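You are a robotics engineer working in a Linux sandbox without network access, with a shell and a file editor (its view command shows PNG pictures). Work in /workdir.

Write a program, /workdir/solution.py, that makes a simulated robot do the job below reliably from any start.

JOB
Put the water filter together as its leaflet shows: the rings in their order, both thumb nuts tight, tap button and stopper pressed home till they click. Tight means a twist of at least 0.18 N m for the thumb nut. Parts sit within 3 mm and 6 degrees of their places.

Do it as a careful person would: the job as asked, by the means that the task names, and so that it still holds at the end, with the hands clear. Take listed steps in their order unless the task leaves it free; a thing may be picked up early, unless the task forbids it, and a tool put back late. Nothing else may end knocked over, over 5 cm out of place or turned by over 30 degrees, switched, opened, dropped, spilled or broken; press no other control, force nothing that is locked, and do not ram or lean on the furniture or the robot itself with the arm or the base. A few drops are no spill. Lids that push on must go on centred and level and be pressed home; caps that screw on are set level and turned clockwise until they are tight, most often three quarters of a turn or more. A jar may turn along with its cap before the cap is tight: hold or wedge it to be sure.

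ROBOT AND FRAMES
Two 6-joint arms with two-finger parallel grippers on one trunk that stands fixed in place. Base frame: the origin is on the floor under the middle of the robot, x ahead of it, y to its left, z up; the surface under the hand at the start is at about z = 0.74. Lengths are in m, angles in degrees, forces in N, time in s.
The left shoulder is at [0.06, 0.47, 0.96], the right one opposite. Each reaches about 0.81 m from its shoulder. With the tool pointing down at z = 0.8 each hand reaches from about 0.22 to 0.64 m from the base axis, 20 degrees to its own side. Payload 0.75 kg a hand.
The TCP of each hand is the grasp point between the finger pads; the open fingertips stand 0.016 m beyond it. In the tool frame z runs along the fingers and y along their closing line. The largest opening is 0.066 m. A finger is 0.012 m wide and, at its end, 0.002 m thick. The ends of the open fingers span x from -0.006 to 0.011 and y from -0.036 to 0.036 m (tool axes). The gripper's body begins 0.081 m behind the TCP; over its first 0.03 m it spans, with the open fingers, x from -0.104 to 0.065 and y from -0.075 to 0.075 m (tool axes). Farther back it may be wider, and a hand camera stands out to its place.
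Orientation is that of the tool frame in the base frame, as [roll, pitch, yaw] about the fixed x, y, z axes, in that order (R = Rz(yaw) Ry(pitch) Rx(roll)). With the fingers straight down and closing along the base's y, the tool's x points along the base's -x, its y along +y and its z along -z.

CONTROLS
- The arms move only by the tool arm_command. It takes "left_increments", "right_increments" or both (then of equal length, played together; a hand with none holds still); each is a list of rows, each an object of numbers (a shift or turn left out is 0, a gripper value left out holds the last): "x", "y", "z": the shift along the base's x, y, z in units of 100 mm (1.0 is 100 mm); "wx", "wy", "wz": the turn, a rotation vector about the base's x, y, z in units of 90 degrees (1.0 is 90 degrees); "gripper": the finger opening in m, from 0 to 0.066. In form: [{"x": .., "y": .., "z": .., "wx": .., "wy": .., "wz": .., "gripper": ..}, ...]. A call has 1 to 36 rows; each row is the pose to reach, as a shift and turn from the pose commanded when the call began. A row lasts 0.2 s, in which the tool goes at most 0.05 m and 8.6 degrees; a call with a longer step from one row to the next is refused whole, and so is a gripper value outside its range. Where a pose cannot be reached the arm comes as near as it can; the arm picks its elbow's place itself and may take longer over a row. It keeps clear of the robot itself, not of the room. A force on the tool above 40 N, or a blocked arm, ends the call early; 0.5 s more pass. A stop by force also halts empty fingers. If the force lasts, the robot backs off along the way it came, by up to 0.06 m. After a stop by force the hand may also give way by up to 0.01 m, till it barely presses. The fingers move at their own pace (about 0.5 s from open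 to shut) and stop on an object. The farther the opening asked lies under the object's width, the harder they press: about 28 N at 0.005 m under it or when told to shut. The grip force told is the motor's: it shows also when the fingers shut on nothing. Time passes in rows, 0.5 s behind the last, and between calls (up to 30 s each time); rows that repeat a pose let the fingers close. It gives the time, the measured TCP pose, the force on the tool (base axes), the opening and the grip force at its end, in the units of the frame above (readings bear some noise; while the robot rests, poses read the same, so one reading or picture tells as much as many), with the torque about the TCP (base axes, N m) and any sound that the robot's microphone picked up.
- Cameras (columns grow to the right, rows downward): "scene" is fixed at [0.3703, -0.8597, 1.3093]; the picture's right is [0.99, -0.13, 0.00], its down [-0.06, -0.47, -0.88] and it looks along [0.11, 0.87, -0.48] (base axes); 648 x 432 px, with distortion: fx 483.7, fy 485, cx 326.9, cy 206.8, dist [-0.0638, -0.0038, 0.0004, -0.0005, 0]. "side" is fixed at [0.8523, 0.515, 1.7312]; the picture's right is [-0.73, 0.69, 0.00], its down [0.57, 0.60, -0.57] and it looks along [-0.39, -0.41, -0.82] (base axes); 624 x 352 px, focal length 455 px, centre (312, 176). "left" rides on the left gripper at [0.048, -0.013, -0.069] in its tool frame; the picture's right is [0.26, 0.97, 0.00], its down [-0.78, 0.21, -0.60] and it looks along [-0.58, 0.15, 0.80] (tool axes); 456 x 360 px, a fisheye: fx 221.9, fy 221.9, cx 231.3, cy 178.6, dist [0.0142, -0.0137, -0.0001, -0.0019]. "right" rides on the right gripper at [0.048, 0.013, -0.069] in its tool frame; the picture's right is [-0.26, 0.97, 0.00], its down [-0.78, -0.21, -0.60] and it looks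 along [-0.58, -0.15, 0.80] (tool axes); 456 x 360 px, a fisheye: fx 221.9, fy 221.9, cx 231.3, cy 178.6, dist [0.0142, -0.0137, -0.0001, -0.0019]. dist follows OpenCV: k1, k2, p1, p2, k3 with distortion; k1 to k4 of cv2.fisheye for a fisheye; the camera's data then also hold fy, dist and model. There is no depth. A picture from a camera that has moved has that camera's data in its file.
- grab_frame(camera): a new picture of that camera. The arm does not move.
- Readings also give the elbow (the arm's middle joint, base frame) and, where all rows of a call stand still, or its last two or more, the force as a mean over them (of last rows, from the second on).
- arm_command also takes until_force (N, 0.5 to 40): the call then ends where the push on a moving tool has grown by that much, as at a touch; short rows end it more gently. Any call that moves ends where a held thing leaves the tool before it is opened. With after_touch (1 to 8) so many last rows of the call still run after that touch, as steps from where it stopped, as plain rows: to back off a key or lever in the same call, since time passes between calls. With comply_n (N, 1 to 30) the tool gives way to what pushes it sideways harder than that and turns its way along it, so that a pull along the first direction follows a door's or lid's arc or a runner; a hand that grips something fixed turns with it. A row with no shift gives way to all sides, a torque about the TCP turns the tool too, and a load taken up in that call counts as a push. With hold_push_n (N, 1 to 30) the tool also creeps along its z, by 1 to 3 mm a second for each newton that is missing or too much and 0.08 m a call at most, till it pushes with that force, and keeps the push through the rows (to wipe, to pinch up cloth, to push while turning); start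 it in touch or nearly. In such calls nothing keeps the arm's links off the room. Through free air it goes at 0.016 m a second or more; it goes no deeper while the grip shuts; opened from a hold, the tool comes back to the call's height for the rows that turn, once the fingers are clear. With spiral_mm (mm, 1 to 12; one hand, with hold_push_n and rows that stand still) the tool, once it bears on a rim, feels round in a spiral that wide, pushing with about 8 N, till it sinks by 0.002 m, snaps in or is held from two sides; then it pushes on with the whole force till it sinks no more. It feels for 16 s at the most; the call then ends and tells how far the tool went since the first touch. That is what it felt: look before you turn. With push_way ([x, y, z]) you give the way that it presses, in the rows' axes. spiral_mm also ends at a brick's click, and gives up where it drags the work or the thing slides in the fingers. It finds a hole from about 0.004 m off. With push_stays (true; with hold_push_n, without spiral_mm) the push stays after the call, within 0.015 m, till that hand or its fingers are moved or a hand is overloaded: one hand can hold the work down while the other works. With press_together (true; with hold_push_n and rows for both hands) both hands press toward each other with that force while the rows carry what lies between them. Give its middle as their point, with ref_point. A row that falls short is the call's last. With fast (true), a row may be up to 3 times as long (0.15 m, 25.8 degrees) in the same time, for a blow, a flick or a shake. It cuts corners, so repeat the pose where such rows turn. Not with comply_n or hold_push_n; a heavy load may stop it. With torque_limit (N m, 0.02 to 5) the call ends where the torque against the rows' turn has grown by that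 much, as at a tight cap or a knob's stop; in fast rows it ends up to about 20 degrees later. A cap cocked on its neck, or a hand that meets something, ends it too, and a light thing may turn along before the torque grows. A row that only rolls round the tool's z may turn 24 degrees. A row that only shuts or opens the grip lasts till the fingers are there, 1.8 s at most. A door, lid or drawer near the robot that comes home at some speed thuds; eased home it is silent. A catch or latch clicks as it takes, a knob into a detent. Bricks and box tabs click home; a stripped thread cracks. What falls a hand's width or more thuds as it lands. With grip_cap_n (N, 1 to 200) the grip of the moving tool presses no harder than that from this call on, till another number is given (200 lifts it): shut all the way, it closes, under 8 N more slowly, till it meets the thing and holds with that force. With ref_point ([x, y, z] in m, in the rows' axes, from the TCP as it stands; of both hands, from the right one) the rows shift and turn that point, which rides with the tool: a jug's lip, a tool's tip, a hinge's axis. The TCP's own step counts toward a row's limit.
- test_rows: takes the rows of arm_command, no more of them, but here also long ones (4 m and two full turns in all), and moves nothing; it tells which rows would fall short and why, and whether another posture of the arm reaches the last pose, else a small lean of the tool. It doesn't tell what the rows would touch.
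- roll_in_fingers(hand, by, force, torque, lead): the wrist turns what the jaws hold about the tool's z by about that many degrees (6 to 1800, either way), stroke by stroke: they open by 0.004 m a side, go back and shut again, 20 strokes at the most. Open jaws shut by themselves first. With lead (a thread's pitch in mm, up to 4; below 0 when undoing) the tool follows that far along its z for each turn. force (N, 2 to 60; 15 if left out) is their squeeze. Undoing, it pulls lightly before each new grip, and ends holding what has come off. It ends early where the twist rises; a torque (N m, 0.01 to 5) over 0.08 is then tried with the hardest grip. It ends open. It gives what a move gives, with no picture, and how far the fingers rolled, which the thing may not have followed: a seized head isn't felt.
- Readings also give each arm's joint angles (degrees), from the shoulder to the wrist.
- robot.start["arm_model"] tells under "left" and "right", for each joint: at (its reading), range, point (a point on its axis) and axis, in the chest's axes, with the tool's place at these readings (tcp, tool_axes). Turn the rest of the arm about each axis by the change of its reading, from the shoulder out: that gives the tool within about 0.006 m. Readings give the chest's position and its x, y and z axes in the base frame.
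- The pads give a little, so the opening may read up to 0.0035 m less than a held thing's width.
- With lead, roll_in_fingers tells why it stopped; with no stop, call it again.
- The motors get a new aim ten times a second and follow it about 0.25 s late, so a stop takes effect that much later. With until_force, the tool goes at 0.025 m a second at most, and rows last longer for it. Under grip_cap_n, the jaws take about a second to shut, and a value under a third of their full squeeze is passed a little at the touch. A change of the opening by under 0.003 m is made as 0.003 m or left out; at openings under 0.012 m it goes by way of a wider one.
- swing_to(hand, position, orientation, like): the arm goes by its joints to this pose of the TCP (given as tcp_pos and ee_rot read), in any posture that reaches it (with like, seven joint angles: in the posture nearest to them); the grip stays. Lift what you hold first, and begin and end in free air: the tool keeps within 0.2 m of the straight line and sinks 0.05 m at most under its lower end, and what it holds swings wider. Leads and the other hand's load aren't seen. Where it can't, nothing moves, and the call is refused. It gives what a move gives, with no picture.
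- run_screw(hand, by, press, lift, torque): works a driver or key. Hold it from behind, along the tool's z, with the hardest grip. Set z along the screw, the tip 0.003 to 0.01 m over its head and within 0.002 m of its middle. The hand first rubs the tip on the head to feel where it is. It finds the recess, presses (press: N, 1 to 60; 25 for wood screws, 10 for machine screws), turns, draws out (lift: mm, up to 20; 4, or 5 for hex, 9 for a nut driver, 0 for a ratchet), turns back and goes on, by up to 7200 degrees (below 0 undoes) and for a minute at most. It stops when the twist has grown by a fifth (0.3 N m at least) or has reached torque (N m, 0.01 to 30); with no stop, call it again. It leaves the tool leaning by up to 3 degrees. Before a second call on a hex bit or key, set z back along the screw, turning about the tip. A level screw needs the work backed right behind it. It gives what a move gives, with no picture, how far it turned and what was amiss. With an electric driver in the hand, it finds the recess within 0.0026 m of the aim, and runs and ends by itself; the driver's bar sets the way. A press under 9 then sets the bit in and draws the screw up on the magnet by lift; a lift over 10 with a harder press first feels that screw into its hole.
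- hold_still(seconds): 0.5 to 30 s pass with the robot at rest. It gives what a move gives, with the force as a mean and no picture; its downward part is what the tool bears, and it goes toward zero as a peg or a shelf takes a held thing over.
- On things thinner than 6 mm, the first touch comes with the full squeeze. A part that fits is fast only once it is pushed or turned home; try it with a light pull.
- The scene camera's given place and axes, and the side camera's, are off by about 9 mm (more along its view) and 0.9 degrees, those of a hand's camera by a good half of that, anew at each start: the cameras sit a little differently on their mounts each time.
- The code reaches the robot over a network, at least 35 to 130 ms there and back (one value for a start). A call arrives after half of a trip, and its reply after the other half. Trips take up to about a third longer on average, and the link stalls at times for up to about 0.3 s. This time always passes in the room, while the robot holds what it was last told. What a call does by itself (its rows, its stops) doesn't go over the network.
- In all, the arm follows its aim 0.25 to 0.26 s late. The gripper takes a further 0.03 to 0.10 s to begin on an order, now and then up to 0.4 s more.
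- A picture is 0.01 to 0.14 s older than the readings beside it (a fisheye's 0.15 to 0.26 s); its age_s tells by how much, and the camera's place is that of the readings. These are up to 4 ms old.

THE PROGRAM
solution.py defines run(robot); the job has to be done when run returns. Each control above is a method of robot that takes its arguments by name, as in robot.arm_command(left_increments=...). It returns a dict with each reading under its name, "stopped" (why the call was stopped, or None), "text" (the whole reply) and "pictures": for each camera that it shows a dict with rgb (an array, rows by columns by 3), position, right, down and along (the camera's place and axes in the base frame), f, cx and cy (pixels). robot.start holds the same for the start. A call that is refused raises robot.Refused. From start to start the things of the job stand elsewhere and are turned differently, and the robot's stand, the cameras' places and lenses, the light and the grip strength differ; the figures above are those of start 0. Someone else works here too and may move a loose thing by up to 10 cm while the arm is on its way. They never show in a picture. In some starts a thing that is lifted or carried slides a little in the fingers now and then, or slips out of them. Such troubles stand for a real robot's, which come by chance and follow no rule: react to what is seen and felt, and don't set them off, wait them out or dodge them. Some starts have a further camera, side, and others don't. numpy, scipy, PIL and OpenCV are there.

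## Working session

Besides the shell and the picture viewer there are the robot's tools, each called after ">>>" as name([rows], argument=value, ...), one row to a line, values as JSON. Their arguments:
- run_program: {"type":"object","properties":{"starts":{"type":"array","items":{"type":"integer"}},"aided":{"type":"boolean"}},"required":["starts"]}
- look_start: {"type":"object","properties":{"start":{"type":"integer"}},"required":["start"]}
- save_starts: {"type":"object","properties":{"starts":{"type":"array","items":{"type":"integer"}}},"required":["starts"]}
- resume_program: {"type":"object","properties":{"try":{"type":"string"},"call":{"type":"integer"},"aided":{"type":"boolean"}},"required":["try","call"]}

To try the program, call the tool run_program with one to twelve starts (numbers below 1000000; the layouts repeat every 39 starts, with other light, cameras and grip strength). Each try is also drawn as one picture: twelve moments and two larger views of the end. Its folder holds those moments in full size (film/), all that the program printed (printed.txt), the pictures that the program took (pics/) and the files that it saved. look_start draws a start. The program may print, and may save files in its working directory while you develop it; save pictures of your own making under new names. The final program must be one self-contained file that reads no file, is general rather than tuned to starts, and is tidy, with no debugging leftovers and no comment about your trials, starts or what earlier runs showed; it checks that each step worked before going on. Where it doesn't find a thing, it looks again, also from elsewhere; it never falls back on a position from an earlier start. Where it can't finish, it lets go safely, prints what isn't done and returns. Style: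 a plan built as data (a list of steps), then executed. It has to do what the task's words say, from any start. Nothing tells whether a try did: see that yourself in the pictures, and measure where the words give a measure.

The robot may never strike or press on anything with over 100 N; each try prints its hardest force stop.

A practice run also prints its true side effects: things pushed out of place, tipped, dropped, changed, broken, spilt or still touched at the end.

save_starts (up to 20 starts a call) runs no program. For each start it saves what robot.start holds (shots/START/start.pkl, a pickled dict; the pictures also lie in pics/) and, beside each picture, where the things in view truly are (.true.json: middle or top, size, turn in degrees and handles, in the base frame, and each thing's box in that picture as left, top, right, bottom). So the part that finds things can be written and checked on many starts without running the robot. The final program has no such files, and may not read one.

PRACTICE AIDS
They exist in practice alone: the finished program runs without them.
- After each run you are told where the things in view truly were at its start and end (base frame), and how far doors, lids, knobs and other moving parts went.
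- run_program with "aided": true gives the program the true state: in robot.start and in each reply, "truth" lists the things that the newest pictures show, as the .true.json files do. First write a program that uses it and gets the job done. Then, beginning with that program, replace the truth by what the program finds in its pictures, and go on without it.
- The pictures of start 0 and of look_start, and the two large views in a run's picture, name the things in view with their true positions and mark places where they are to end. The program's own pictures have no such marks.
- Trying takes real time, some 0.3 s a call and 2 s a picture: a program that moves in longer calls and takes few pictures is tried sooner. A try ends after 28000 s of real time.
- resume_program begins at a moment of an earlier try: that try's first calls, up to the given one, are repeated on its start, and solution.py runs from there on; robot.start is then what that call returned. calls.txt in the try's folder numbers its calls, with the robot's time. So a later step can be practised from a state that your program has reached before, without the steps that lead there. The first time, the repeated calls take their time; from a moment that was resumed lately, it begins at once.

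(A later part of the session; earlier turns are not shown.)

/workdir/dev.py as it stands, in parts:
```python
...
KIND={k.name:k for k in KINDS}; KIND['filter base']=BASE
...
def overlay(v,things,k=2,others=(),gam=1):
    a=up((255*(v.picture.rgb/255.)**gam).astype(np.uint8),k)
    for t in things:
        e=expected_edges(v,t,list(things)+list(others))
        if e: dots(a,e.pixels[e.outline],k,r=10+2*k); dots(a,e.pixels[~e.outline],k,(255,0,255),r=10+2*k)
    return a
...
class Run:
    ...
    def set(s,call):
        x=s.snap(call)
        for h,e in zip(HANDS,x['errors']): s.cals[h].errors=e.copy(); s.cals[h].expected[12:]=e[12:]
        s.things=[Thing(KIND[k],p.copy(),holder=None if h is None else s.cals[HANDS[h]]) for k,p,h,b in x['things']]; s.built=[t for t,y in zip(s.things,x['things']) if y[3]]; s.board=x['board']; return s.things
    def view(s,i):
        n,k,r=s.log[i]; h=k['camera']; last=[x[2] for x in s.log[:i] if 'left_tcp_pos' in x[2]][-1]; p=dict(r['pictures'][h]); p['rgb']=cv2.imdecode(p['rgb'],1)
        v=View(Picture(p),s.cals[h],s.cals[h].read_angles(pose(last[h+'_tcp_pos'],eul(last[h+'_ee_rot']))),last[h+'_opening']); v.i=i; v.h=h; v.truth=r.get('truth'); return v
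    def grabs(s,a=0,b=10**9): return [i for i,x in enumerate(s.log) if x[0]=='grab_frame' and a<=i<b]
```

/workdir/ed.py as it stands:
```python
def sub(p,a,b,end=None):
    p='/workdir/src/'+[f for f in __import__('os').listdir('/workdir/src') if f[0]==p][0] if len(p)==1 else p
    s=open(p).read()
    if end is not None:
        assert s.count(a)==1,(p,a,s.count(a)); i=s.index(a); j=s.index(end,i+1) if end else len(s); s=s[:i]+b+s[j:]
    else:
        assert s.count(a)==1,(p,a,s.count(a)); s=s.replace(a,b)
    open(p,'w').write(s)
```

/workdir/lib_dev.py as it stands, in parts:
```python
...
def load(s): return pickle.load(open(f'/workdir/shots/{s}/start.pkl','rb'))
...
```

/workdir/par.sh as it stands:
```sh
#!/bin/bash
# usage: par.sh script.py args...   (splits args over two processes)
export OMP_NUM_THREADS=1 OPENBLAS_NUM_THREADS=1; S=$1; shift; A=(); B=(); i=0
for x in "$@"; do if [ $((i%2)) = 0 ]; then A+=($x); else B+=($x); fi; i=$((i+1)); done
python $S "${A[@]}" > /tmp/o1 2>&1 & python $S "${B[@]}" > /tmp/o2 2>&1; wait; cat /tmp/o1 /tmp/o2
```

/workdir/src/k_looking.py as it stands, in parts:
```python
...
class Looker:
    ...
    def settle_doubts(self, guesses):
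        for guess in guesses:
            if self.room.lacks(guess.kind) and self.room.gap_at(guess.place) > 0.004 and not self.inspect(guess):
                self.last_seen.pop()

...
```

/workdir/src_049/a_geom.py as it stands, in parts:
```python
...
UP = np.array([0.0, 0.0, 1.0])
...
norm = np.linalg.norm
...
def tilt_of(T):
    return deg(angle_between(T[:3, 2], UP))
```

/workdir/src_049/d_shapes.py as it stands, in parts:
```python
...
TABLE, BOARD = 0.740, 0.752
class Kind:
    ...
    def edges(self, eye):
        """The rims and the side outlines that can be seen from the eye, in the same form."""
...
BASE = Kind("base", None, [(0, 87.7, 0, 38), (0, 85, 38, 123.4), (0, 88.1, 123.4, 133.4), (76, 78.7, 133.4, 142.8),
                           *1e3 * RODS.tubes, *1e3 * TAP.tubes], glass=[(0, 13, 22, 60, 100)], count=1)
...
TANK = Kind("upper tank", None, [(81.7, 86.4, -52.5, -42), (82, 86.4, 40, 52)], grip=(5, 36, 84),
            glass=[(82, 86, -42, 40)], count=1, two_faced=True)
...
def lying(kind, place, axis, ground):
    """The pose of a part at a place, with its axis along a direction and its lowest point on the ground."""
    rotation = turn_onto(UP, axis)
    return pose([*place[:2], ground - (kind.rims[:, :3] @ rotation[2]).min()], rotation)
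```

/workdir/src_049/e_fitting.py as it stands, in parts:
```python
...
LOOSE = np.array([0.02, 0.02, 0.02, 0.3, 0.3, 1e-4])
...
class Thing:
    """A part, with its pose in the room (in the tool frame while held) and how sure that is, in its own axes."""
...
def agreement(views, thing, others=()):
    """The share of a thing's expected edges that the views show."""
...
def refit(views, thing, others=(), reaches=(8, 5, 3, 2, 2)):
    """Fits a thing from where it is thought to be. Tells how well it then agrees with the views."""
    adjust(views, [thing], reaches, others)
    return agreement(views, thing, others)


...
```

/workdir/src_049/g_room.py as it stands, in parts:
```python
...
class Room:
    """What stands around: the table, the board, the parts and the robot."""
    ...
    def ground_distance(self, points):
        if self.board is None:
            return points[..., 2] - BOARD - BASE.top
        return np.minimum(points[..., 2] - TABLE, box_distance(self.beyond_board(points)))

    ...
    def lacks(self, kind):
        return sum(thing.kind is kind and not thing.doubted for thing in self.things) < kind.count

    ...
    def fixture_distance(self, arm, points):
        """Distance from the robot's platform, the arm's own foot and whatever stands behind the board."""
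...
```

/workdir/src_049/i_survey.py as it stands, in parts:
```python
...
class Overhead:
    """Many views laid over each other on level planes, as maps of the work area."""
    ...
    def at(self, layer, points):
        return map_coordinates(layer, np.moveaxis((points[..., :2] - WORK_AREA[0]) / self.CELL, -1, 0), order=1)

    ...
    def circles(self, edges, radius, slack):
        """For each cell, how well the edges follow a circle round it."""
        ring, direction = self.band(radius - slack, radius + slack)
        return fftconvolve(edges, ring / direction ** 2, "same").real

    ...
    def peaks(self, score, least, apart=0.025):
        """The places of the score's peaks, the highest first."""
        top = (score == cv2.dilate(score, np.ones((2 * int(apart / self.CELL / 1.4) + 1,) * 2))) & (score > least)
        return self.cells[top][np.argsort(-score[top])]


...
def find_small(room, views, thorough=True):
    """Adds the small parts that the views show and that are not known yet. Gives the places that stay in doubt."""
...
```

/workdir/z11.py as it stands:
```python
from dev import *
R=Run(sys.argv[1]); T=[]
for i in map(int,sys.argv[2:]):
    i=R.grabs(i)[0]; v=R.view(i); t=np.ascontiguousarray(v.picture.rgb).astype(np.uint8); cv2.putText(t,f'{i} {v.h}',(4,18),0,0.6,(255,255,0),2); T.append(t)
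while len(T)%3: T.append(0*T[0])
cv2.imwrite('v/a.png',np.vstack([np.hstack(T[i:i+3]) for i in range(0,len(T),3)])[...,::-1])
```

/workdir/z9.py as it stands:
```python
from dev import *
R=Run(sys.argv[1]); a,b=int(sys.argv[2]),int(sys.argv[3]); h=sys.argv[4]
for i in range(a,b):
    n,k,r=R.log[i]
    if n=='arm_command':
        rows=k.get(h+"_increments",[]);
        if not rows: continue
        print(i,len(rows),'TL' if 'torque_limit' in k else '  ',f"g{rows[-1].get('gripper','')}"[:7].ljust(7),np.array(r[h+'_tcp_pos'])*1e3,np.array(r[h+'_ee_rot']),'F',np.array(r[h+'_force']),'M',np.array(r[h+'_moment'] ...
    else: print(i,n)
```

View /workdir/v/a.png

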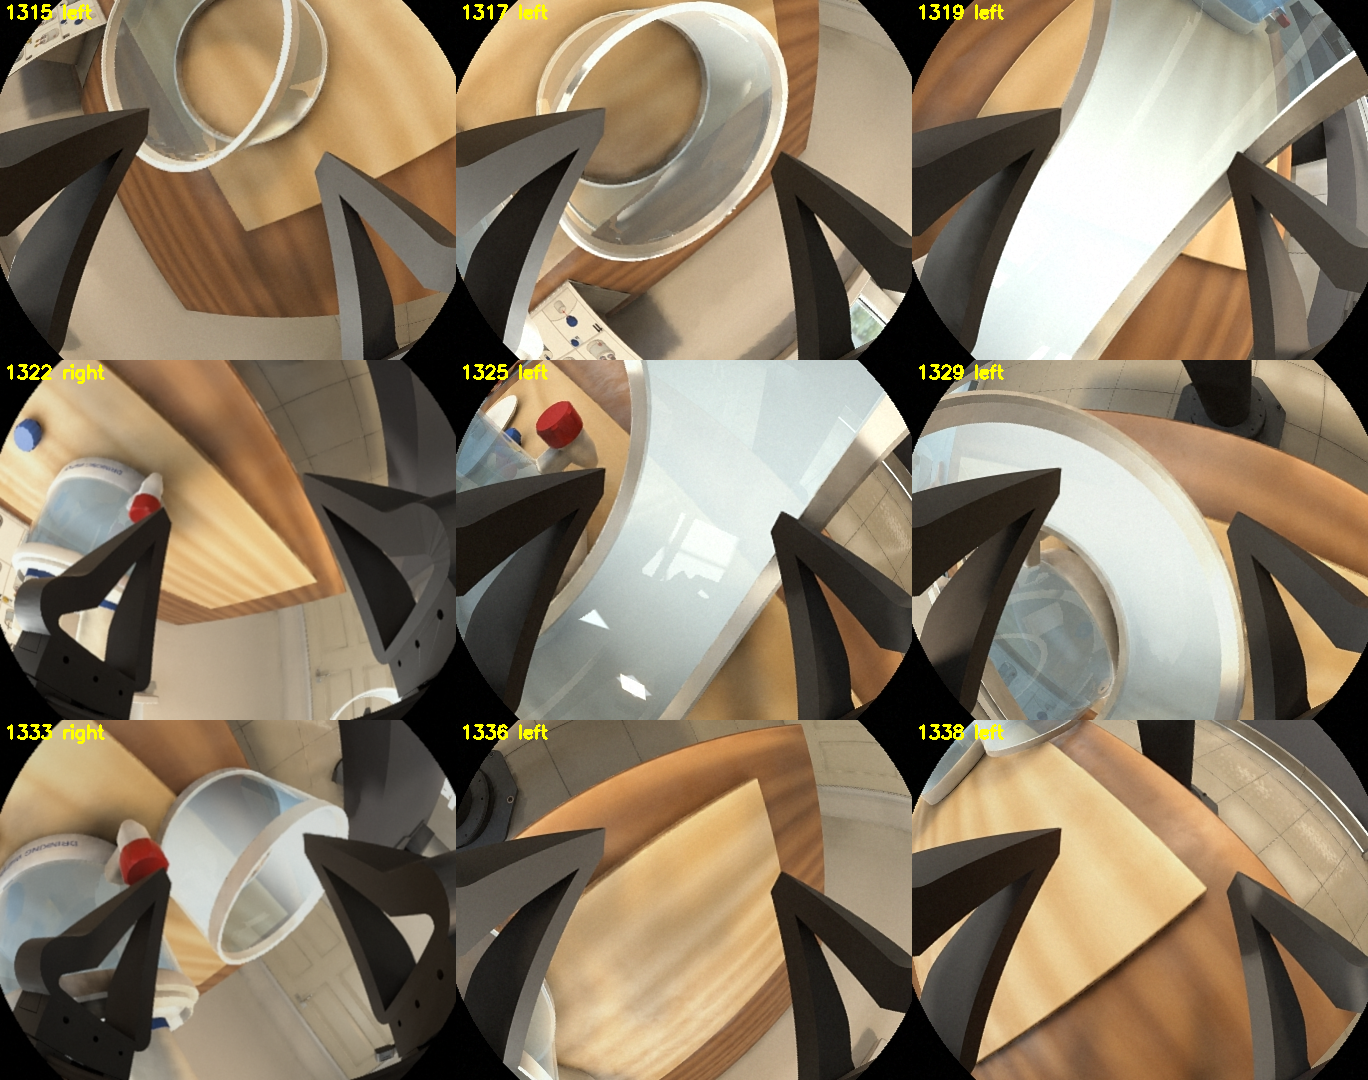

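```bash
cd /workdir; sed -n 58,160p src/g_room.py; sed -n 187,215p src/h_grasps.py
```

```text
class Room:
    """What stands around: the table, the board, the parts and the robot."""

    def __init__(self, arms):
        self.arms, self.things = arms, []
        self.board = self.backdrop = None
        self.whim, self.balked = np.zeros(6), []

    def beyond_board(self, points):
        """How far points lie outside the board, along each of its axes."""
        return abs(carry(inverse(self.board), points)) - np.r_[BOARD_SIZE, (BOARD - TABLE) / 2]

    def ground_distance(self, points):
        if self.board is None:
            return points[..., 2] - BOARD - BASE.top
        return np.minimum(points[..., 2] - TABLE, box_distance(self.beyond_board(points)))

    def level_at(self, place, inset=0.0):
        """The height of what bears a small part at a place: a large thing, the board (so far in) or the table."""
        decks = [thing.place[2] + DECKS[thing.kind] for thing in self.around()
                 if thing.kind in DECKS and norm(thing.place[:2] - place[:2]) < thing.kind.radius]
        return max(decks, default=BOARD if self.beyond_board(np.r_[place[:2], BOARD])[:2].max() < -inset else TABLE)

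    def lacks(self, kind):
        return sum(thing.kind is kind and not thing.doubted for thing in self.things) < kind.count

    def around(self, thing=None):
        """The other things that stand in the room."""
        return [other for other in self.things if other is not thing and not other.holder]

    def gap_at(self, place):
        """How far a place on the table lies outside the nearest thing's circle."""
        return min([norm(thing.place[:2] - place[:2]) - thing.kind.radius for thing in self.around()], default=1.0)

    def misfit(self, thing):
        """From 0 up, how unlikely a thing's pose is: floating, sunk in what bears it, toppling, or inside another."""
        points, tilt = carry(thing.pose, thing.kind.rims[:, :3]), tilt_of(thing.pose)
        gap, taken = 1.0, False
        for other in self.around(thing):
            kind, local = other.kind, carry(inverse(other.pose), points)
            gap = min(gap, kind.distance(local).min())
            taken |= norm(other.place - thing.place) < 0.008 and abs(kind.radius - thing.kind.radius) < 0.004
            taken |= kind not in DECKS and kind.distance(local, kind.tubes * [0, 1, 1, 1, 1, 1]).min() < -0.006
        propped = gap < 0.005 or abs(self.beyond_board(thing.place)[:2].max()) < thing.kind.extent
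        toppling = not propped and (3 < tilt < 50 or 128 < tilt < 177)
        return 15 * max(abs(min(gap, self.ground_distance(points).min())) - 0.002, 0.0) + 0.25 * toppling + taken

    def strain(self, postures):
        """A cost for postures near the joints' ends, with the wrist far turned, or like one that led to trouble.

        The whim lets a new attempt differ from the last."""
        shunned = sum(3 * np.exp(-(norm(postures - posture, axis=1) / rad(25)) ** 2) for posture in self.balked)
        return 3 * np.exp(-comfort(postures).clip(0) / rad(8)) + np.nan_to_num(
            0.15 * (postures[:, 3] ** 2 + postures[:, 5] ** 2) + 1.5 * np.sin(postures @ self.whim) ** 2 + shunned)

    def clearance(self, arm, postures, opening, load=None, things=None, leeway=0.0, wary=False):
        """For each posture the least room that the arm and its load keep, at most 0.03.

        If wary, only half of the room counts that is left behind the fingers."""
        room = np.full(len(postures), -1.0)
        allowed = np.flatnonzero(comfort(postures) > -leeway)
        for first in range(0, len(allowed), 500):
            index = allowed[first:first + 500]
            points, radii = arm_balls(arm.calibration, postures[index], opening, load)
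            gaps = np.minimum(self.ground_distance(points), self.fixture_distance(arm, points)) - radii
            for thing in self.around() if things is None else things:
                near = norm(points - thing.place, axis=-1) < thing.kind.extent + radii + 0.03
                distance = thing.kind.distance(carry(inverse(thing.pose), points[near]))
                gaps[near] = np.minimum(gaps[near], distance - np.broadcast_to(radii, near.shape)[near])
            room[index] = np.minimum(gaps, gaps / (1 + wary * (radii > 0.003))).min(1).clip(max=0.03)
        return room

    def fixture_distance(self, arm, points):
        """Distance from the robot's platform, the arm's own foot and whatever stands behind the board."""
        shoulder = arm.calibration.shoulder[:3, 3]
        distance = np.minimum(box_distance(points[..., ::2] - [PLATFORM_FRONT, PLATFORM_TOP]), box_distance(np.stack(
            [norm(points[..., :2] - shoulder[:2], axis=-1) - 0.103, points[..., 2] - shoulder[2] - 0.04], -1))) - 0.01
        far = points[..., 0] > BACK_OF_TABLE - 0.06
        if self.backdrop is not None and far.any():
            sideways = self.backdrop.query(points[far][:, :2], distance_upper_bound=0.08)[0].clip(max=1)
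            distance[far] = np.minimum(distance[far], np.hypot(sideways, (points[far][:, 2] - LEAFLET_TOP).clip(0)))
        return distance

    def route(self, arm, goal, opening):
        """Postures on a clear way to the goal."""
        first, last = self.clearance(arm, np.array([arm.angles, goal]), opening, arm.held, leeway=np.inf)
        best, most = None, -np.inf
        for count, corners in enumerate(detours(arm.angles, goal)):
            path = joint_path(corners, 0.012, 4)
            room = self.clearance(arm, path, opening, arm.held, leeway=arm.leeway)
            gain = 0.002 * np.arange(len(path)) - 0.001
            wanted = np.minimum(first + gain, last + gain[::-1]).clip(max=0.02)
            if np.all(room > wanted.clip(max=0.004) - 0.001) and (room - wanted).min() > most:
                best, most = corners, (room - wanted).min()
            if most >= (0 if count < 36 else -0.008):
                break
        if best is None:
            raise Trouble(f"there is no clear way for the {arm.name} arm")
        return joint_path(best)


# ---------------------------------------------------------------- choosing viewpoints

VIEW_POSES = np.array([pose(rotation=turn_onto(UP, slanted(lean, heading)) @ FINGERS_DOWN) @ spin for spin in SPINS[::3]
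                       for lean in (0, 18, 36, 52) for heading in np.radians(np.arange(0, 360, 30 if lean else 360))])


def viewpoint(room, arm, point, distance, views=()):
    """The cost and the posture of the best look at a point, about so far before the fingers and from a new side."""
    farther = np.repeat([1.0, 1.6, 2.6], len(VIEW_POSES))
    tools = np.tile(VIEW_POSES, (3, 1, 1))
    tools[:, :3, 3] = point - 0.012 * tools[:, :3, 0] - distance * farther[:, None] * tools[:, :3, 2]
    postures = arm.calibration.angles(tools)
    clear = room.clearance(arm, postures, WIDE_OPEN) > 0.014
    if not clear.any():
        return np.inf, None
    postures, eyes = postures[clear], (tools[clear] @ arm.calibration.mount())[:, :3, 3]
    ways = (eyes - point) / norm(eyes - point, axis=1, keepdims=True)
    cost = (room.strain(postures) + 0.2 * abs(postures - arm.angles).max(1) + 3 * np.log(farther[clear])
            + ((np.arccos(ways[:, 2]) - rad(35)) / rad(25)) ** 2)
    for thing in room.around():
        for corner in carry(inverse(thing.pose), point + CORNERS):
            if 0.003 < thing.kind.distance(corner) < 0.25 and norm(thing.place - point) > 0.01:
                cost += 2 * (thing.kind.depth(corner, carry(inverse(thing.pose), eyes)) > 0)
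    for view in views:
        cost += 5 * np.exp(-(np.arccos((ways @ unit(view.camera()[:3, 3] - point)).clip(-1, 1)) / rad(40)) ** 2)
    return cost.min(), postures[cost.argmin()]
```

```bash
cd /workdir; python - <<'E'
import pickle,glob,numpy as np
np.set_printoptions(precision=0,suppress=True)
for d in sorted(glob.glob('runs/04[3-8]_*')+glob.glob('runs/05*')):
    try: S=pickle.load(open(d+'/snaps.pkl','rb'))
    except Exception: continue
    last=None; lost=None
    for s in S:
        if s['board'] is None or s['name']=='survey': continue
        t=[x for x in s['things'] if x[0]=='upper tank']
        if t:
            if lost: print(d,'lost',lost,'found',s['call'],None if last is None else last*1e3,t[0][1][:3,3]*1e3); lost=None
            if t[0][2] is None: last=t[0][1][:3,3]
        elif not lost: lost=(s['call'],s['name'])
    if lost: print(d,'never found',lost)
E
cat > edit2.py <<'E'
from ed import sub
sub('g','''        self.board = self.backdrop = None
''','''        self.board = self.backdrop = None
        self.tank_given_up = False
''')
sub('g','''    def around(self, thing=None):''','''    def lowest(self):
        """The height that the arms keep above everywhere while the tank, which is tall and hooks on, is sought."""
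        return BOARD + 2 * TANK.radius if self.lacks(TANK) and not self.tank_given_up else 0.0

    def around(self, thing=None):''')
sub('g','''            gaps = np.minimum(self.ground_distance(points), self.fixture_distance(arm, points)) - radii
''','''            gaps = np.minimum(self.ground_distance(points), self.fixture_distance(arm, points))
            gaps = np.minimum(gaps, points[..., 2] - self.lowest()) - radii
''')
sub('k','''        views, places, self.last_seen = list(views), self.last_seen, []
''','''        views, places, self.last_seen, self.room.tank_given_up = list(views), self.last_seen, [], False
''')
sub('k','''                self.settle_doubts(find_small(self.room, views))

''','''                self.settle_doubts(find_small(self.room, views))
        self.room.tank_given_up = self.room.lacks(TANK)

''')
E
cp -r src src_051; python edit2.py; grep -n "room.things\b.*=\|\.things = " src/*.py; grep -n "clearance(" src/*.py; sed -n 1,30p t6.py
```

```text
runs/046_start219 never found (221, 'find_base_again')
runs/047_start239 lost (159, 'recover') found 252 [664. 343. 805.] [666. 343. 805.]
runs/051_start321 lost (1300, 'find_base_again') found 1394 [570. 331. 805.] [344. 113. 805.]
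runs/051_start356 lost (159, 'recover') found 249 [665. 346. 819.] [761. 381. 800.]
src/g_room.py:63:        self.arms, self.things = arms, []
src/i_survey.py:266:        room.things, room.board = [], find_board(Overhead(views))
src/k_looking.py:84:        adjust(views, self.room.things, (4, 3, 2, 2), cameras=True, calibrations=calibrations)
src/k_looking.py:112:        self.room.things = [other for other in self.room.things if other is not thing]
src/g_room.py:119:    def clearance(self, arm, postures, opening, load=None, things=None, leeway=0.0, wary=False):
src/g_room.py:150:        first, last = self.clearance(arm, np.array([arm.angles, goal]), opening, arm.held, leeway=np.inf)
src/g_room.py:154:            room = self.clearance(arm, path, opening, arm.held, leeway=arm.leeway)
src/h_grasps.py:64:        clearance = room.clearance(arm, postures, gap_for(kind, stop.final), things=things, wary=True)
src/h_grasps.py:173:            clear = room.clearance(arm, postures[:len(tools) // 2], gap_for(NUT, True), things=things) > 0.002
src/h_grasps.py:199:    clear = room.clearance(arm, postures, WIDE_OPEN) > 0.014
src/k_looking.py:44:        clear = self.room.clearance(arm, postures, arm.opening, arm.held, leeway=arm.leeway) > 0.012
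src/k_looking.py:55:                postures = postures[self.room.clearance(arm, postures, WIDE_OPEN) > 0.015]
from dev import *
import types
st=load(0)
def make(s):
    th,board,bd,errs=pickle.load(open(f'rooms/{s}.pkl','rb')); arms=[]
    for h,e in zip(HANDS,errs):
        c=Calibration([0.06,0.47 if h=='left' else -0.47,0.96],inverse(pose(st[h+'_tcp_pos'],eul(st[h+'_ee_rot'])))@Picture(st['pictures'][h]).read_pose); c.errors=e
        arms.append(types.SimpleNamespace(calibration=c,name=h,angles=np.radians([5,-28,112,0,95,5])))
    room=Room(arms); room.things=[Thing(KIND[n],T) for n,T in th]; room.board=board; room.backdrop=cKDTree(bd); return room
```

```bash
cd /workdir; sed -n 22,60p runs/051_start356/out.txt | cut -c1-170; echo; grep -n "recover \[159" -B14 -A14 runs/047_start239/out.txt | cut -c1-170; python z9.py runs/051_start356 150 200 left | cut -c1-140 | grep -v grab; python z11.py runs/051_start356 152 156 175 177 179 182 186 190 193
```

```text
fetch_early [126 301s] 
  rec 0.7167 tap button[620.6, 103.3, 760.5]t0
  =inspect tap button[620.6, 103.3, 760.5]t0 from tap button[621.1, 103.0, 760.5]t0  
  fetch [130 314s] tap button[620.6, 103.3, 760.5]t0
    =plan_fetch left lean21 c7.7 ->([0.41, 0.22, 0.76], 0)  
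    =find_blocker upper tank[596.4, 248.7, 805.5]t0  cpu4
    =inspect upper tank[596.0, 248.9, 805.3]t0 from upper tank[596.4, 248.7, 805.5]t0  
    fetch [134 330s] upper tank[596.0, 248.9, 805.3]t0
      =plan_fetch left lean18 c0.2 ->([0.66, 0.34, 0.8], 0)  
      pick [134 330s] upper tank[596.0, 248.9, 805.3]t0 left lean18 c0.2 ->([0.66, 0.34, 0.8], 0)
        =close_in 0.0003347 aside[-0.5  0.4] 
        =see_in_hand  [ 20.  -80.   51.7] ax[-20.7  -5.9] a0.28 op4.6 
      set_down [146 347s] left
        =lower 0.03411  
      =inspect  from upper tank[664.8, 346.3, 818.9]t1  
      XX fetch Trouble the upper tank or a thing next to it is no longer where it was
recover [159 368s] 
find_base_again [162 372s] 
  =measure_base  True [535.8 -34.9] -178.9 a0.51 
search [177 420s] base tap button rubber seat mineral ring carbon ring sand ring ceramic candle thumb nut upper tank tank lid filler stopper
fetch_early [249 561s] 
fit [249 561s] fit the tap button 0
  search [249 561s] 
  rec 0.6704 tap button[621.0, 103.0, 760.6]t0
  =inspect tap button[621.0, 103.0, 760.6]t0 from tap button[620.6, 103.3, 760.5]t0  
  =plan_move left lean30 c1.9 ->FINAL  
  pick [255 591s] tap button[621.0, 103.0, 760.6]t0 left lean30 c1.9 ->FINAL
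    =close_in 0.0008993 aside[0.1 0.1] 
    =see_in_hand  [ 5.   0.1 11.9] ax[-30.  -0.] a0.73 op26.2 
  =see_in_hand  [ 5.   0.  11.8] ax[-30.  -0.] a0.73 op26.2 
  =base_stands  True a0.46 
  line_up [271 618s] left fit the tap button 0
    =close_in 0.0004813 aside[-0.1  0.8] 
    =see_in_hand  [ 5.   0.1 12.1] ax[-30.  -0.] a0.71 op26.2 
    =close_in -0.0003938 aside[0.6 0.1] 
    =see_in_hand  [ 5.   0.1 12.1] ax[-30.  -0.] a0.71 op26.2 
  =lower 0.00114  
  =check  1 miss[ 1.  -0.1  0. ] a0.75  
press [297 646s] press the tap button 0

24-  =inspect tap button[621.0, 102.9, 760.5]t0 from tap button[620.9, 102.5, 760.5]t0  
25-  fetch [131 324s] tap button[621.0, 102.9, 760.5]t0
26-    =plan_fetch left lean21 c7.8 ->([0.41, 0.22, 0.76], 0)  cpu3
27-    =find_blocker upper tank[596.5, 248.4, 805.5]t0  cpu5
28-    =inspect upper tank[596.3, 248.8, 805.4]t0 from upper tank[596.5, 248.4, 805.5]t0  
29-    fetch [135 340s] upper tank[596.3, 248.8, 805.4]t0
30-      =plan_fetch left lean18 c0.2 ->([0.66, 0.34, 0.8], 0)  
31-      pick [135 340s] upper tank[596.3, 248.8, 805.4]t0 left lean18 c0.2 ->([0.66, 0.34, 0.8], 0)
32-        =close_in 0.00077 aside[-0.5 -0.2] 
33-        =see_in_hand  [ 16.7 -80.   52.3] ax[-18.3  -5. ] a0.69 op4.2 
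34-      set_down [148 355s] left
35-        =lower 0.02047  
36-      =inspect  from upper tank[663.9, 342.6, 805.1]t1  
37-      XX fetch Trouble the upper tank or a thing next to it is no longer where it was
38:recover [159 377s] 
39-find_base_again [162 380s] 
40-  =measure_base  True [530.  -36.4] -180.0 a0.49 
41-search [177 428s] base tap button rubber seat mineral ring carbon ring sand ring ceramic candle thumb nut upper tank tank lid filler stopper
42-fetch_early [252 592s] 
43-fit [252 592s] fit the tap button 0
44-  search [252 592s] 
45-  rec 0.573 tap button[621.0, 102.9, 760.7]t0
46-  =inspect tap button[621.0, 102.9, 760.7]t0 from tap button[621.0, 102.9, 760.5]t0  
47-  =plan_move left lean30 c1.9 ->FINAL  
48-  pick [257 625s] tap button[621.0, 102.9, 760.7]t0 left lean30 c1.9 ->FINAL
49-    =close_in -0.003403 aside[-1.2  0.7] 
50-    =see_in_hand  [1.6 0.1 9.5] ax[-29.4   0. ] a0.67 op26.4 
51-  =see_in_hand  [1.6 0.1 9.4] ax[-29.4   0. ] a0.67 op26.4 
52-  =base_stands  True a0.38 
150 8    g       [649.5 425.3 865.3] [-174.1   22.1 -168.3] F [8.9 1.5 5.6] M [ 0.26 -0.37 -0.05] op4.2 gf33.4 
151 2    g       [651.9 426.5 864.2] [-173.7   23.1 -168. ] F [ 5.3 -0.1  5.5] M [0.18 0.12 0.02] op4.2 gf33.1 
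152 3    g0.021  [651.2 426.5 864.1] [-173.8   22.9 -168. ] F [-2.5  0.7 -0.4] M [-0.05  0.12 -0.02] op21.3 gf0.0 
153 7    g       [643.7 428.  890.6] [-173.5   21.5 -168. ] F [-1.   0.  -5.7] M [ 0.02 -0.09  0.11] op21.3 gf0.0 
154 3    g       [650.4 431.9 908.9] [-173.8   23.  -167.7] F [-1.  -1.  -5.9] M [ 0.01 -0.13 -0.07] op21.3 gf0.0 
155 7    g0.066  [614.2 386.3 973.4] [-146.6   15.7 -141.9] F [15.1 -2.   0.2] M [ 0.14  0.12 -0.17] op66.1 gf0.1 
157 21    g0.066  [611.2 429.3 935.3] [155.1 -47.6 -27.8] F [-13.3  -3.    0. ] M [ 0.24 -0.11  0.01] op66.1 gf0.0 
159 2    g       [611.2 429.3 935.4] [155.  -47.6 -27.6] F [-1.8 -0.4 -1.4] M [0.07 0.03 0.1 ] op66.1 gf0.0 
160 3    g0.066  [611.3 429.3 935.5] [155.  -47.6 -27.6] F [-1.4 -0.1 -0.9] M [0.03 0.07 0.06] op66.1 gf0.0 
161 4    g       [610.4 429.3 955.2] [154.8 -47.4 -27.2] F [-0.9 -1.5 -6.6] M [ 0.01 -0.16  0.1 ] op66.1 gf0.0 
162 28    g       [ 272.6  489.8 1084.2] [ 179.9    1.  -179.9] F [7.2 0.1 3.8] M [-0.05 -0.12  0.12] op66.1 gf0.1 
166 20    g0.066  [ 515.    58.7 1009.2] [-132.8  -25.5 -158.2] F [-11.2   7.6  -1.7] M [ 0.15 -0.06 -0.18] op66.1 gf0.0 
168 20    g       [ 273.4  489.2 1086.6] [ 179.8    1.1 -179.8] F [ 6.8 -0.8  4.4] M [-0.08 -0.06  0.1 ] op66.1 gf0.0 
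172 17    g0.066  [ 474.6  298.  1088.1] [153.6   8.1 142.6] F [-6.1  4.1 -4. ] M [0.05 0.14 0.05] op66.1 gf0.1 
173 16    g0.066  [ 411.2  -54.4 1017. ] [128.8  13.2  99.2] F [ 3.3 -9.4  2.8] M [0.08 0.16 0.11] op66.1 gf0.0 
175 18    g0.066  [ 503.2   50.7 1025.8] [155.   47.1  58.3] F [13.2 -8.5  0.8] M [0.11 0.04 0.03] op66.1 gf0.1 
177 15    g0.066  [628.4 364.3 921.7] [177.3  17.8 141. ] F [-4.5  0.   2.4] M [-0.03 -0.01 -0.11] op66.1 gf0.0 
179 22    g0.066  [618.4 262.5 902.2] [-172.4   35.2 -108.1] F [-3.5  2.7  1.2] M [ 0.03  0.21 -0.01] op66.1 gf0.1 
181 17    g0.066  [593.3 344.7 833.2] [-167.5   -3.  -178.8] F [19.8 -4.  -3.3] M [0.09 0.16 0.06] op66.1 gf0.1 
182 17    g0.066  [607.9 456.6 871.5] [-155.5   47.4  152.1] F [14.6  3.8 -4.4] M [ 0.    0.14 -0.09] op66.1 gf0.1 
184 11    g0.066  [388.6 349.2 871.8] [-144.7    5.6  142.9] F [10.5  1.  -4.5] M [-0.05 -0.19  0.02] op66.1 gf0.1 
186 16    g0.066  [342.7 195.8 864.4] [150.5 -21.3 147. ] F [-4.   5.2  0.5] M [-0.04  0.17 -0.05] op66.1 gf0.1 
188 8    g0.066  [300.3 177.4 864.5] [152.2 -23.7 111.7] F [  4.9 -11.5  -4.6] M [0.08 0.03 0.22] op66.1 gf0.0 
190 23    g0.066  [402.  359.9 833.7] [-150.1  -44.2 -159.2] F [ 1.4 -0.5  2.6] M [ 0.14 -0.21 -0.06] op66.1 gf0.0 
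192 4    g0.066  [407.5 409.5 834. ] [-150.3  -44.9 -158.9] F [-9.5 -2.8  3.3] M [ 0.08 -0.11  0.22] op66.1 gf0.0 
194 19    g0.066  [353.2 222.1 867.3] [150.2 -21.  146.8] F [ 0.6  0.9 -5.8] M [-0.01  0.15 -0.04] op66.1 gf0.0 
196 8    g0.066  [310.3 200.3 866.9] [152.4 -23.9 111.7] F [ 5.2 -9.7 -3.9] M [0.07 0.02 0.21] op66.1 gf0.0 
198 23    g0.066  [409.  384.1 833.6] [-150.2  -44.6 -159.1] F [-7.7 -2.9  2.8] M [ 0.09 -0.1  -0.1 ] op66.1 gf0.1 
```

View /workdir/v/a.png

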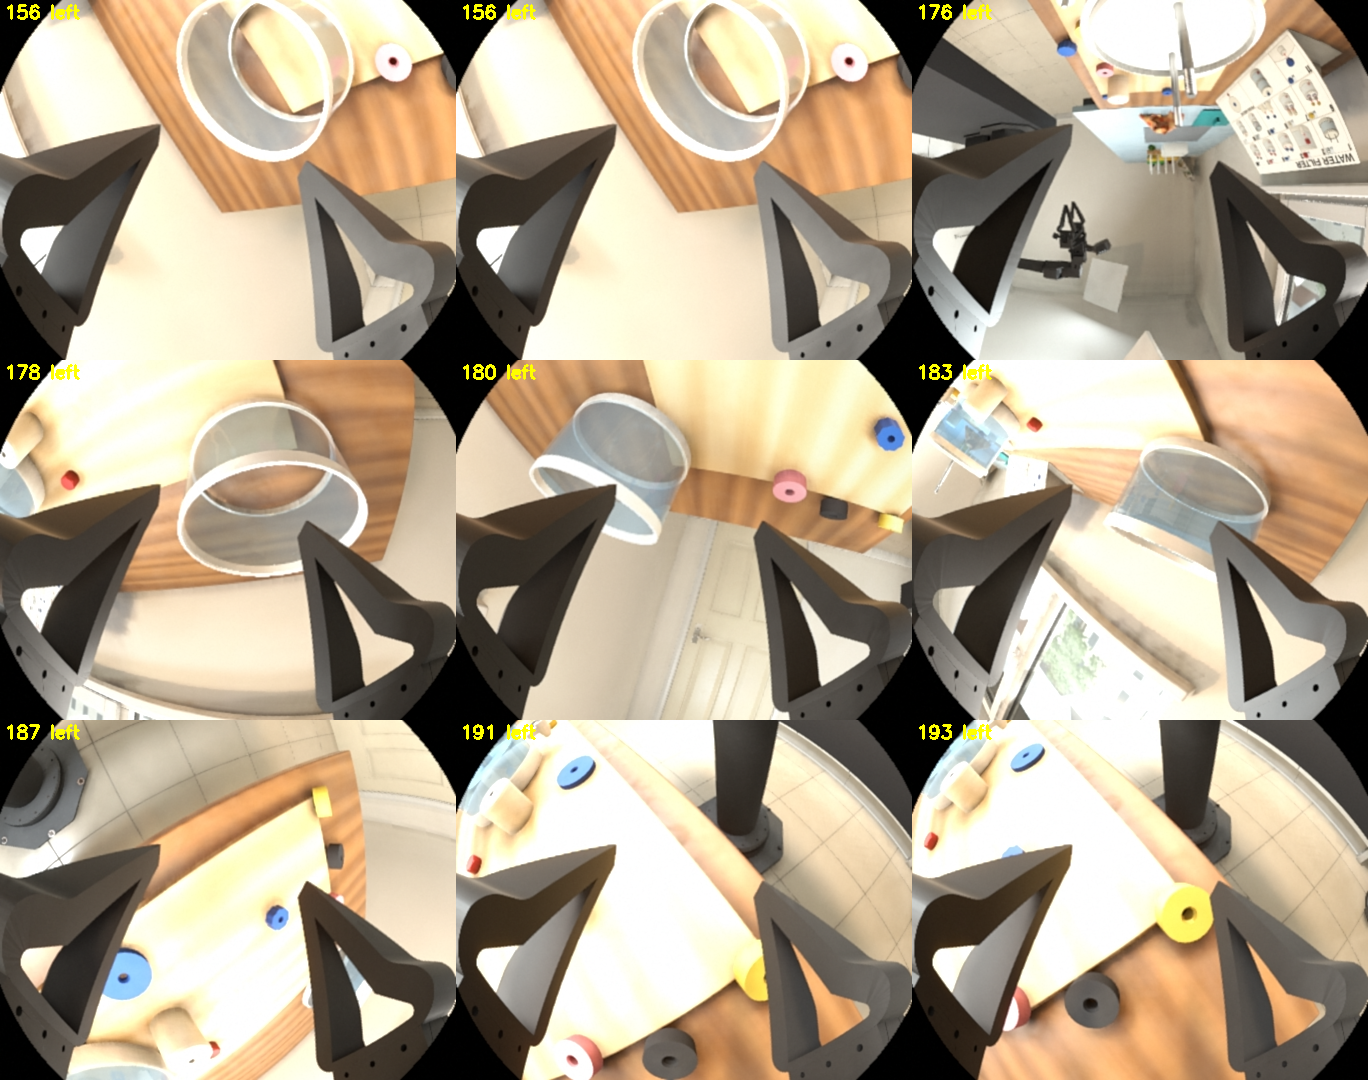

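```bash
cd /workdir; cat > z12.py <<'E'
from dev import *
import types
for d,c,a,b in (('047_start239',155,177,184),('051_start356',155,177,184),('051_start321',1280,1313,1318)):
    R=Run('runs/'+d); s=[s for s in R.snaps if s['name']=='inspect' and s['thing'][0][0]=='upper tank' and abs(s['call']-c)<4][0]
    T=R.set(s['call']); room=Room([types.SimpleNamespace(calibration=c) for c in R.cals.values()]); room.board=R.board
    g=Thing(TANK,s['thing'][0][1],LOOSE); room.things=[t for t in T if t.kind is not TANK]; V=[R.view(i) for i in R.grabs(s['call'])[:2]]
    t=replace(g); sc=refit(V,t,room.things); print(d,'inspect',round(sc,2),t.place*1e3,round(tilt_of(t.pose),1),'from',g.place*1e3,[round(agreement([v],t,room.things),2) for v in V])
    for reaches in ((12,8,5,3,2,2),(16,12,8,5,3,2,2)):
      for gg in (g,Thing(TANK,lying(TANK,g.place,UP,BOARD-0.002),LOOSE)):
        t=replace(gg); sc=refit(V,t,room.things,reaches); print('    ',reaches,round(sc,2),t.place*1e3,round(tilt_of(t.pose),1))
    N=[R.view(i) for i in R.grabs(a,b)]; ov=Overhead(N,[t for t in room.things if t.kind is BASE])
    score=ov.circles(ov.edges(BOARD-0.002+TANK.top-TANK.bottom),TANK.radius-0.001,0.004); P=ov.peaks(score,0.05)[:2]
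    for p in P:
        t=Thing(TANK,lying(TANK,p,UP,BOARD-0.002),LOOSE); print('   near',len(N),p,ov.at(score,p[None]),round(refit(N,t,room.things),2),t.place*1e3)
    cv2.imwrite(f'v/{d[-3:]}.png',np.hstack([overlay(v,[t2],1) for v,t2 in zip(V,[g,g])])[...,::-1])
E
python z12.py; python -c "
import cv2,numpy as np
cv2.imwrite('/workdir/v/a.png',np.vstack([cv2.imread(f'/workdir/v/{n}.png') for n in (239,356)]))"
```

```text
047_start239 inspect 0.46 [669.19 345.43 804.33] 4.8 from [663.9  342.61 805.06] [np.float64(0.46), np.float64(0.46)]
     (12, 8, 5, 3, 2, 2) 0.67 [671.84 347.17 803.9 ] 7.1
     (12, 8, 5, 3, 2, 2) 0.67 [671.85 347.16 803.89] 7.1
     (16, 12, 8, 5, 3, 2, 2) 0.67 [671.84 347.17 803.9 ] 7.1
     (16, 12, 8, 5, 3, 2, 2) 0.67 [671.85 347.16 803.89] 7.1
   near 3 [0.67 0.35] [0.42] 0.23 [666.87 344.03 802.44]
   near 3 [0.64 0.36] [0.19] 0.12 [640.12 354.55 800.36]
051_start356 inspect 0.38 [669.83 344.13 805.06] 4.2 from [664.77 346.32 818.91] [np.float64(0.39), np.float64(0.36)]
     (12, 8, 5, 3, 2, 2) 0.64 [671.91 345.47 804.03] 7.2
     (12, 8, 5, 3, 2, 2) 0.53 [670.57 345.65 803.66] 6.4
     (16, 12, 8, 5, 3, 2, 2) 0.64 [671.92 345.46 804.01] 7.2
     (16, 12, 8, 5, 3, 2, 2) 0.63 [671.92 345.46 804.01] 7.2
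   near 3 [0.73 0.37] [0.3] 0.21 [721.51 368.87 803.3 ]
   near 3 [0.68 0.36] [0.17] 0.09 [687.79 360.09 802.33]
051_start321 inspect 0.64 [570.5  331.34 804.96] 0.1 from [570.87 331.19 805.12] [np.float64(0.64), np.float64(0.63)]
     (12, 8, 5, 3, 2, 2) 0.64 [570.5  331.35 804.97] 0.1
     (12, 8, 5, 3, 2, 2) 0.64 [570.5  331.34 804.96] 0.1
     (16, 12, 8, 5, 3, 2, 2) 0.64 [570.51 331.34 804.97] 0.1
     (16, 12, 8, 5, 3, 2, 2) 0.64 [570.51 331.34 804.96] 0.1
   near 2 [0.58 0.27] [0.39] 0.34 [576.55 265.97 805.78]
   near 2 [0.56 0.33] [0.19] 0.32 [563.21 329.5  805.37]
```

View /workdir/v/a.png

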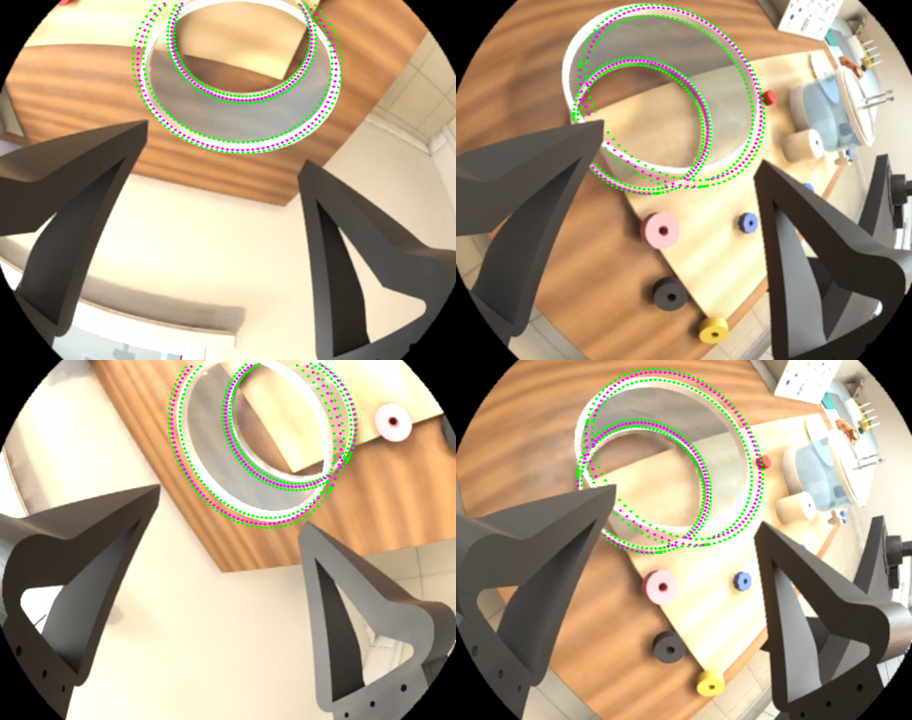

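```bash
cd /workdir; cat > z13.py <<'E'
from dev import *
import types
W=(16,12,8,5,3,2,2)
for d in sys.argv[1:]:
    R=Run(d); o=[]
    for s in [s for s in R.snaps if s['name']=='inspect' and s['thing'][0][0] in ('upper tank','tank lid')]:
        T=R.set(s['call']); k=KIND[s['thing'][0][0]]; g=Thing(k,s['thing'][0][1],LOOSE); others=[t for t in T if t.kind is not k]; V=[R.view(i) for i in R.grabs(s['call'])[:2]]
        a=replace(g); sa=refit(V,a,others); b=replace(g); sb=refit(V,b,others,W)
        o.append(f"{k.name[-4:]} {sa:.2f}/{sb:.2f} d{norm(a.place-b.place)*1e3:.1f}"+' <<<'*int(sb<sa-0.02))
    print(d[5:],' | '.join(o),flush=True)
E
timeout 500 ./par.sh z13.py runs/04[678]_* runs/05[01]_*
cat > z14.py <<'E'
from dev import *
import types
W=(16,12,8,5,3,2,2)
for d,c,a,b in (('047_start239',155,177,184),('051_start356',155,177,184),('051_start321',1280,1313,1318),('051_start321',1280,1344,1394),('047_start239',155,200,252),('051_start356',155,200,249)):
    R=Run('runs/'+d); T=[t for t in R.set(a) if t.kind is not TANK]
    N=[R.view(i) for i in R.grabs(a,b)]; ov=Overhead(N,[t for t in T if t.kind is BASE])
    score=ov.circles(ov.edges(BOARD-0.002+TANK.top-TANK.bottom),TANK.radius-0.001,0.004); P=ov.peaks(score,0.05)[:1]
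    for p in P:
      for w in ((8,5,3,2,2),W):
        t=Thing(TANK,lying(TANK,p,UP,BOARD-0.002),LOOSE); print(d,len(N),p,ov.at(score,p[None]),round(refit(N,t,T,w),2),t.place*1e3,round(tilt_of(t.pose)))
E
python z14.py
```

```text
046_start196 tank 0.66/0.66 d0.0 |  lid 0.77/0.77 d0.0
046_start201 tank 0.66/0.66 d0.0 |  lid 0.75/0.75 d0.0
046_start207 tank 0.67/0.67 d0.0 |  lid 0.68/0.69 d0.0
046_start221 tank 0.67/0.67 d0.0 |  lid 0.70/0.70 d0.0
046_start228 tank 0.70/0.61 d0.9 <<< |  lid 0.60/0.60 d0.0
046_start231 tank 0.67/0.67 d0.0 |  lid 0.70/0.71 d0.0
047_start235 tank 0.66/0.66 d0.0 |  lid 0.65/0.65 d0.0
047_start241 tank 0.59/0.59 d0.0 |  lid 0.71/0.72 d0.0 |  lid 0.69/0.69 d0.0
047_start246 tank 0.69/0.69 d0.0 |  lid 0.70/0.71 d0.0
047_start254 tank 0.68/0.68 d0.0 |  lid 0.63/0.63 d0.0
047_start258 tank 0.61/0.61 d0.0 | tank 0.68/0.68 d0.0 | tank 0.61/0.62 d0.0 |  lid 0.69/0.69 d0.0
047_start271 tank 0.67/0.67 d0.0 |  lid 0.63/0.63 d0.0
048_start273 tank 0.64/0.64 d0.0 |  lid 0.66/0.66 d0.0
048_start276 tank 0.58/0.58 d0.0 |  lid 0.74/0.74 d0.0
048_start281 tank 0.62/0.61 d0.0 | tank 0.55/0.46 d1.7 <<< |  lid 0.66/0.67 d0.1
048_start286 tank 0.62/0.62 d0.0 |  lid 0.65/0.65 d0.0
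048_start288 tank 0.62/0.62 d0.0 |  lid 0.75/0.75 d0.0
048_start291 tank 0.68/0.68 d0.0 | tank 0.58/0.57 d0.0 |  lid 0.64/0.64 d0.0
050_start294 tank 0.62/0.62 d0.0 |  lid 0.65/0.65 d0.0
050_start305 tank 0.60/0.60 d0.0 |  lid 0.39/0.39 d0.0
051_start314 tank 0.60/0.60 d0.0 |  lid 0.70/0.70 d0.0
051_start321 tank 0.64/0.64 d0.0 | tank 0.55/0.55 d0.0 |  lid 0.71/0.71 d0.0
051_start333 tank 0.63/0.63 d0.0 |  lid 0.64/0.64 d0.0
051_start336 tank 0.62/0.63 d0.0 | tank 0.67/0.67 d0.0 | tank 0.64/0.64 d0.0 |  lid 0.72/0.72 d0.0
051_start350 tank 0.64/0.64 d0.0 |  lid 0.74/0.74 d0.0 |  lid 0.73/0.73 d0.0
051_start358 tank 0.65/0.65 d0.0 |  lid 0.72/0.72 d0.0
046_start200 tank 0.65/0.65 d0.0
046_start206 tank 0.61/0.61 d0.0 |  lid 0.72/0.72 d0.0
046_start219 tank 0.65/0.65 d0.0 | tank 0.16/0.14 d6.2 | tank 0.15/0.15 d3.5 | tank 0.14/0.15 d5.0 | tank 0.17/0.18 d5.4 | tank 0.20/0.18 d5.9 <<< | tank 0.12/0.12 d7.3 | tank 0.15/0.16 d5.1 | tank 0.16/0.13 d6.2 <<<
046_start224 tank 0.62/0.62 d0.0 |  lid 0.68/0.68 d0.0
046_start229 tank 0.62/0.62 d0.0 |  lid 0.73/0.73 d0.0
046_start233 
047_start239 tank 0.67/0.67 d0.0 | tank 0.46/0.67 d3.2 | tank 0.71/0.71 d0.0 |  lid 0.73/0.73 d0.0
047_start243 tank 0.66/0.66 d0.0 |  lid 0.56/0.57 d0.0
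047_start251 tank 0.66/0.65 d0.0 |  lid 0.75/0.75 d0.0
047_start256 tank 0.65/0.65 d0.0 | tank 0.61/0.61 d0.0 |  lid 0.72/0.72 d0.0
047_start265 tank 0.67/0.67 d0.0 |  lid 0.71/0.71 d0.0
047_start272 tank 0.62/0.62 d0.0 |  lid 0.63/0.63 d0.0
048_start275 tank 0.64/0.64 d0.0 |  lid 0.68/0.67 d0.0
048_start277 tank 0.63/0.63 d0.0 |  lid 0.67/0.67 d0.0
048_start283 tank 0.71/0.71 d0.0 |  lid 0.75/0.75 d0.0
048_start287 tank 0.66/0.66 d0.0 |  lid 0.74/0.74 d0.0
048_start289 tank 0.69/0.69 d0.0 |  lid 0.74/0.73 d0.0
048_start292 tank 0.63/0.63 d0.0 |  lid 0.71/0.71 d0.0
050_start304 tank 0.60/0.60 d0.0 | tank 0.53/0.53 d0.0 |  lid 0.73/0.73 d0.0
051_start313 tank 0.66/0.66 d0.0 |  lid 0.71/0.71 d0.0
051_start316 tank 0.65/0.65 d0.0 |  lid 0.68/0.68 d0.0
051_start332 tank 0.63/0.59 d1.8 <<< |  lid 0.68/0.69 d0.0
051_start334 tank 0.58/0.58 d0.0 | tank 0.63/0.60 d0.4 <<< |  lid 0.51/0.51 d0.0
051_start343 tank 0.60/0.60 d0.0 |  lid 0.71/0.71 d0.0
051_start356 tank 0.61/0.61 d0.0 | tank 0.38/0.64 d2.7 | tank 0.68/0.68 d0.0 |  lid 0.73/0.73 d0.0
047_start239 3 [0.67 0.35] [0.42] 0.23 [666.87 344.03 802.44] 3
047_start239 3 [0.67 0.35] [0.42] 0.39 [666.18 344.18 804.3 ] 8
051_start356 3 [0.73 0.37] [0.3] 0.21 [721.51 368.87 803.3 ] 2
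051_start356 3 [0.73 0.37] [0.3] 0.31 [718.39 367.5  801.63] 5
051_start321 2 [0.58 0.27] [0.39] 0.34 [576.55 265.97 805.78] 1
051_start321 2 [0.58 0.27] [0.39] 0.32 [576.84 266.7  806.02] 1
051_start321 25 [0.34 0.11] [0.54] 0.58 [344.51 113.25 804.75] 9
051_start321 25 [0.34 0.11] [0.54] 0.58 [344.51 113.25 804.76] 9
047_start239 26 [0.67 0.35] [0.67] 0.64 [666.29 343.26 805.04] 8
047_start239 26 [0.67 0.35] [0.67] 0.64 [666.3  343.25 805.03] 8
051_start356 24 [0.77 0.38] [0.36] 0.65 [761.11 381.21 800.44] 4
051_start356 24 [0.77 0.38] [0.36] 0.65 [761.07 381.22 800.44] 4
```

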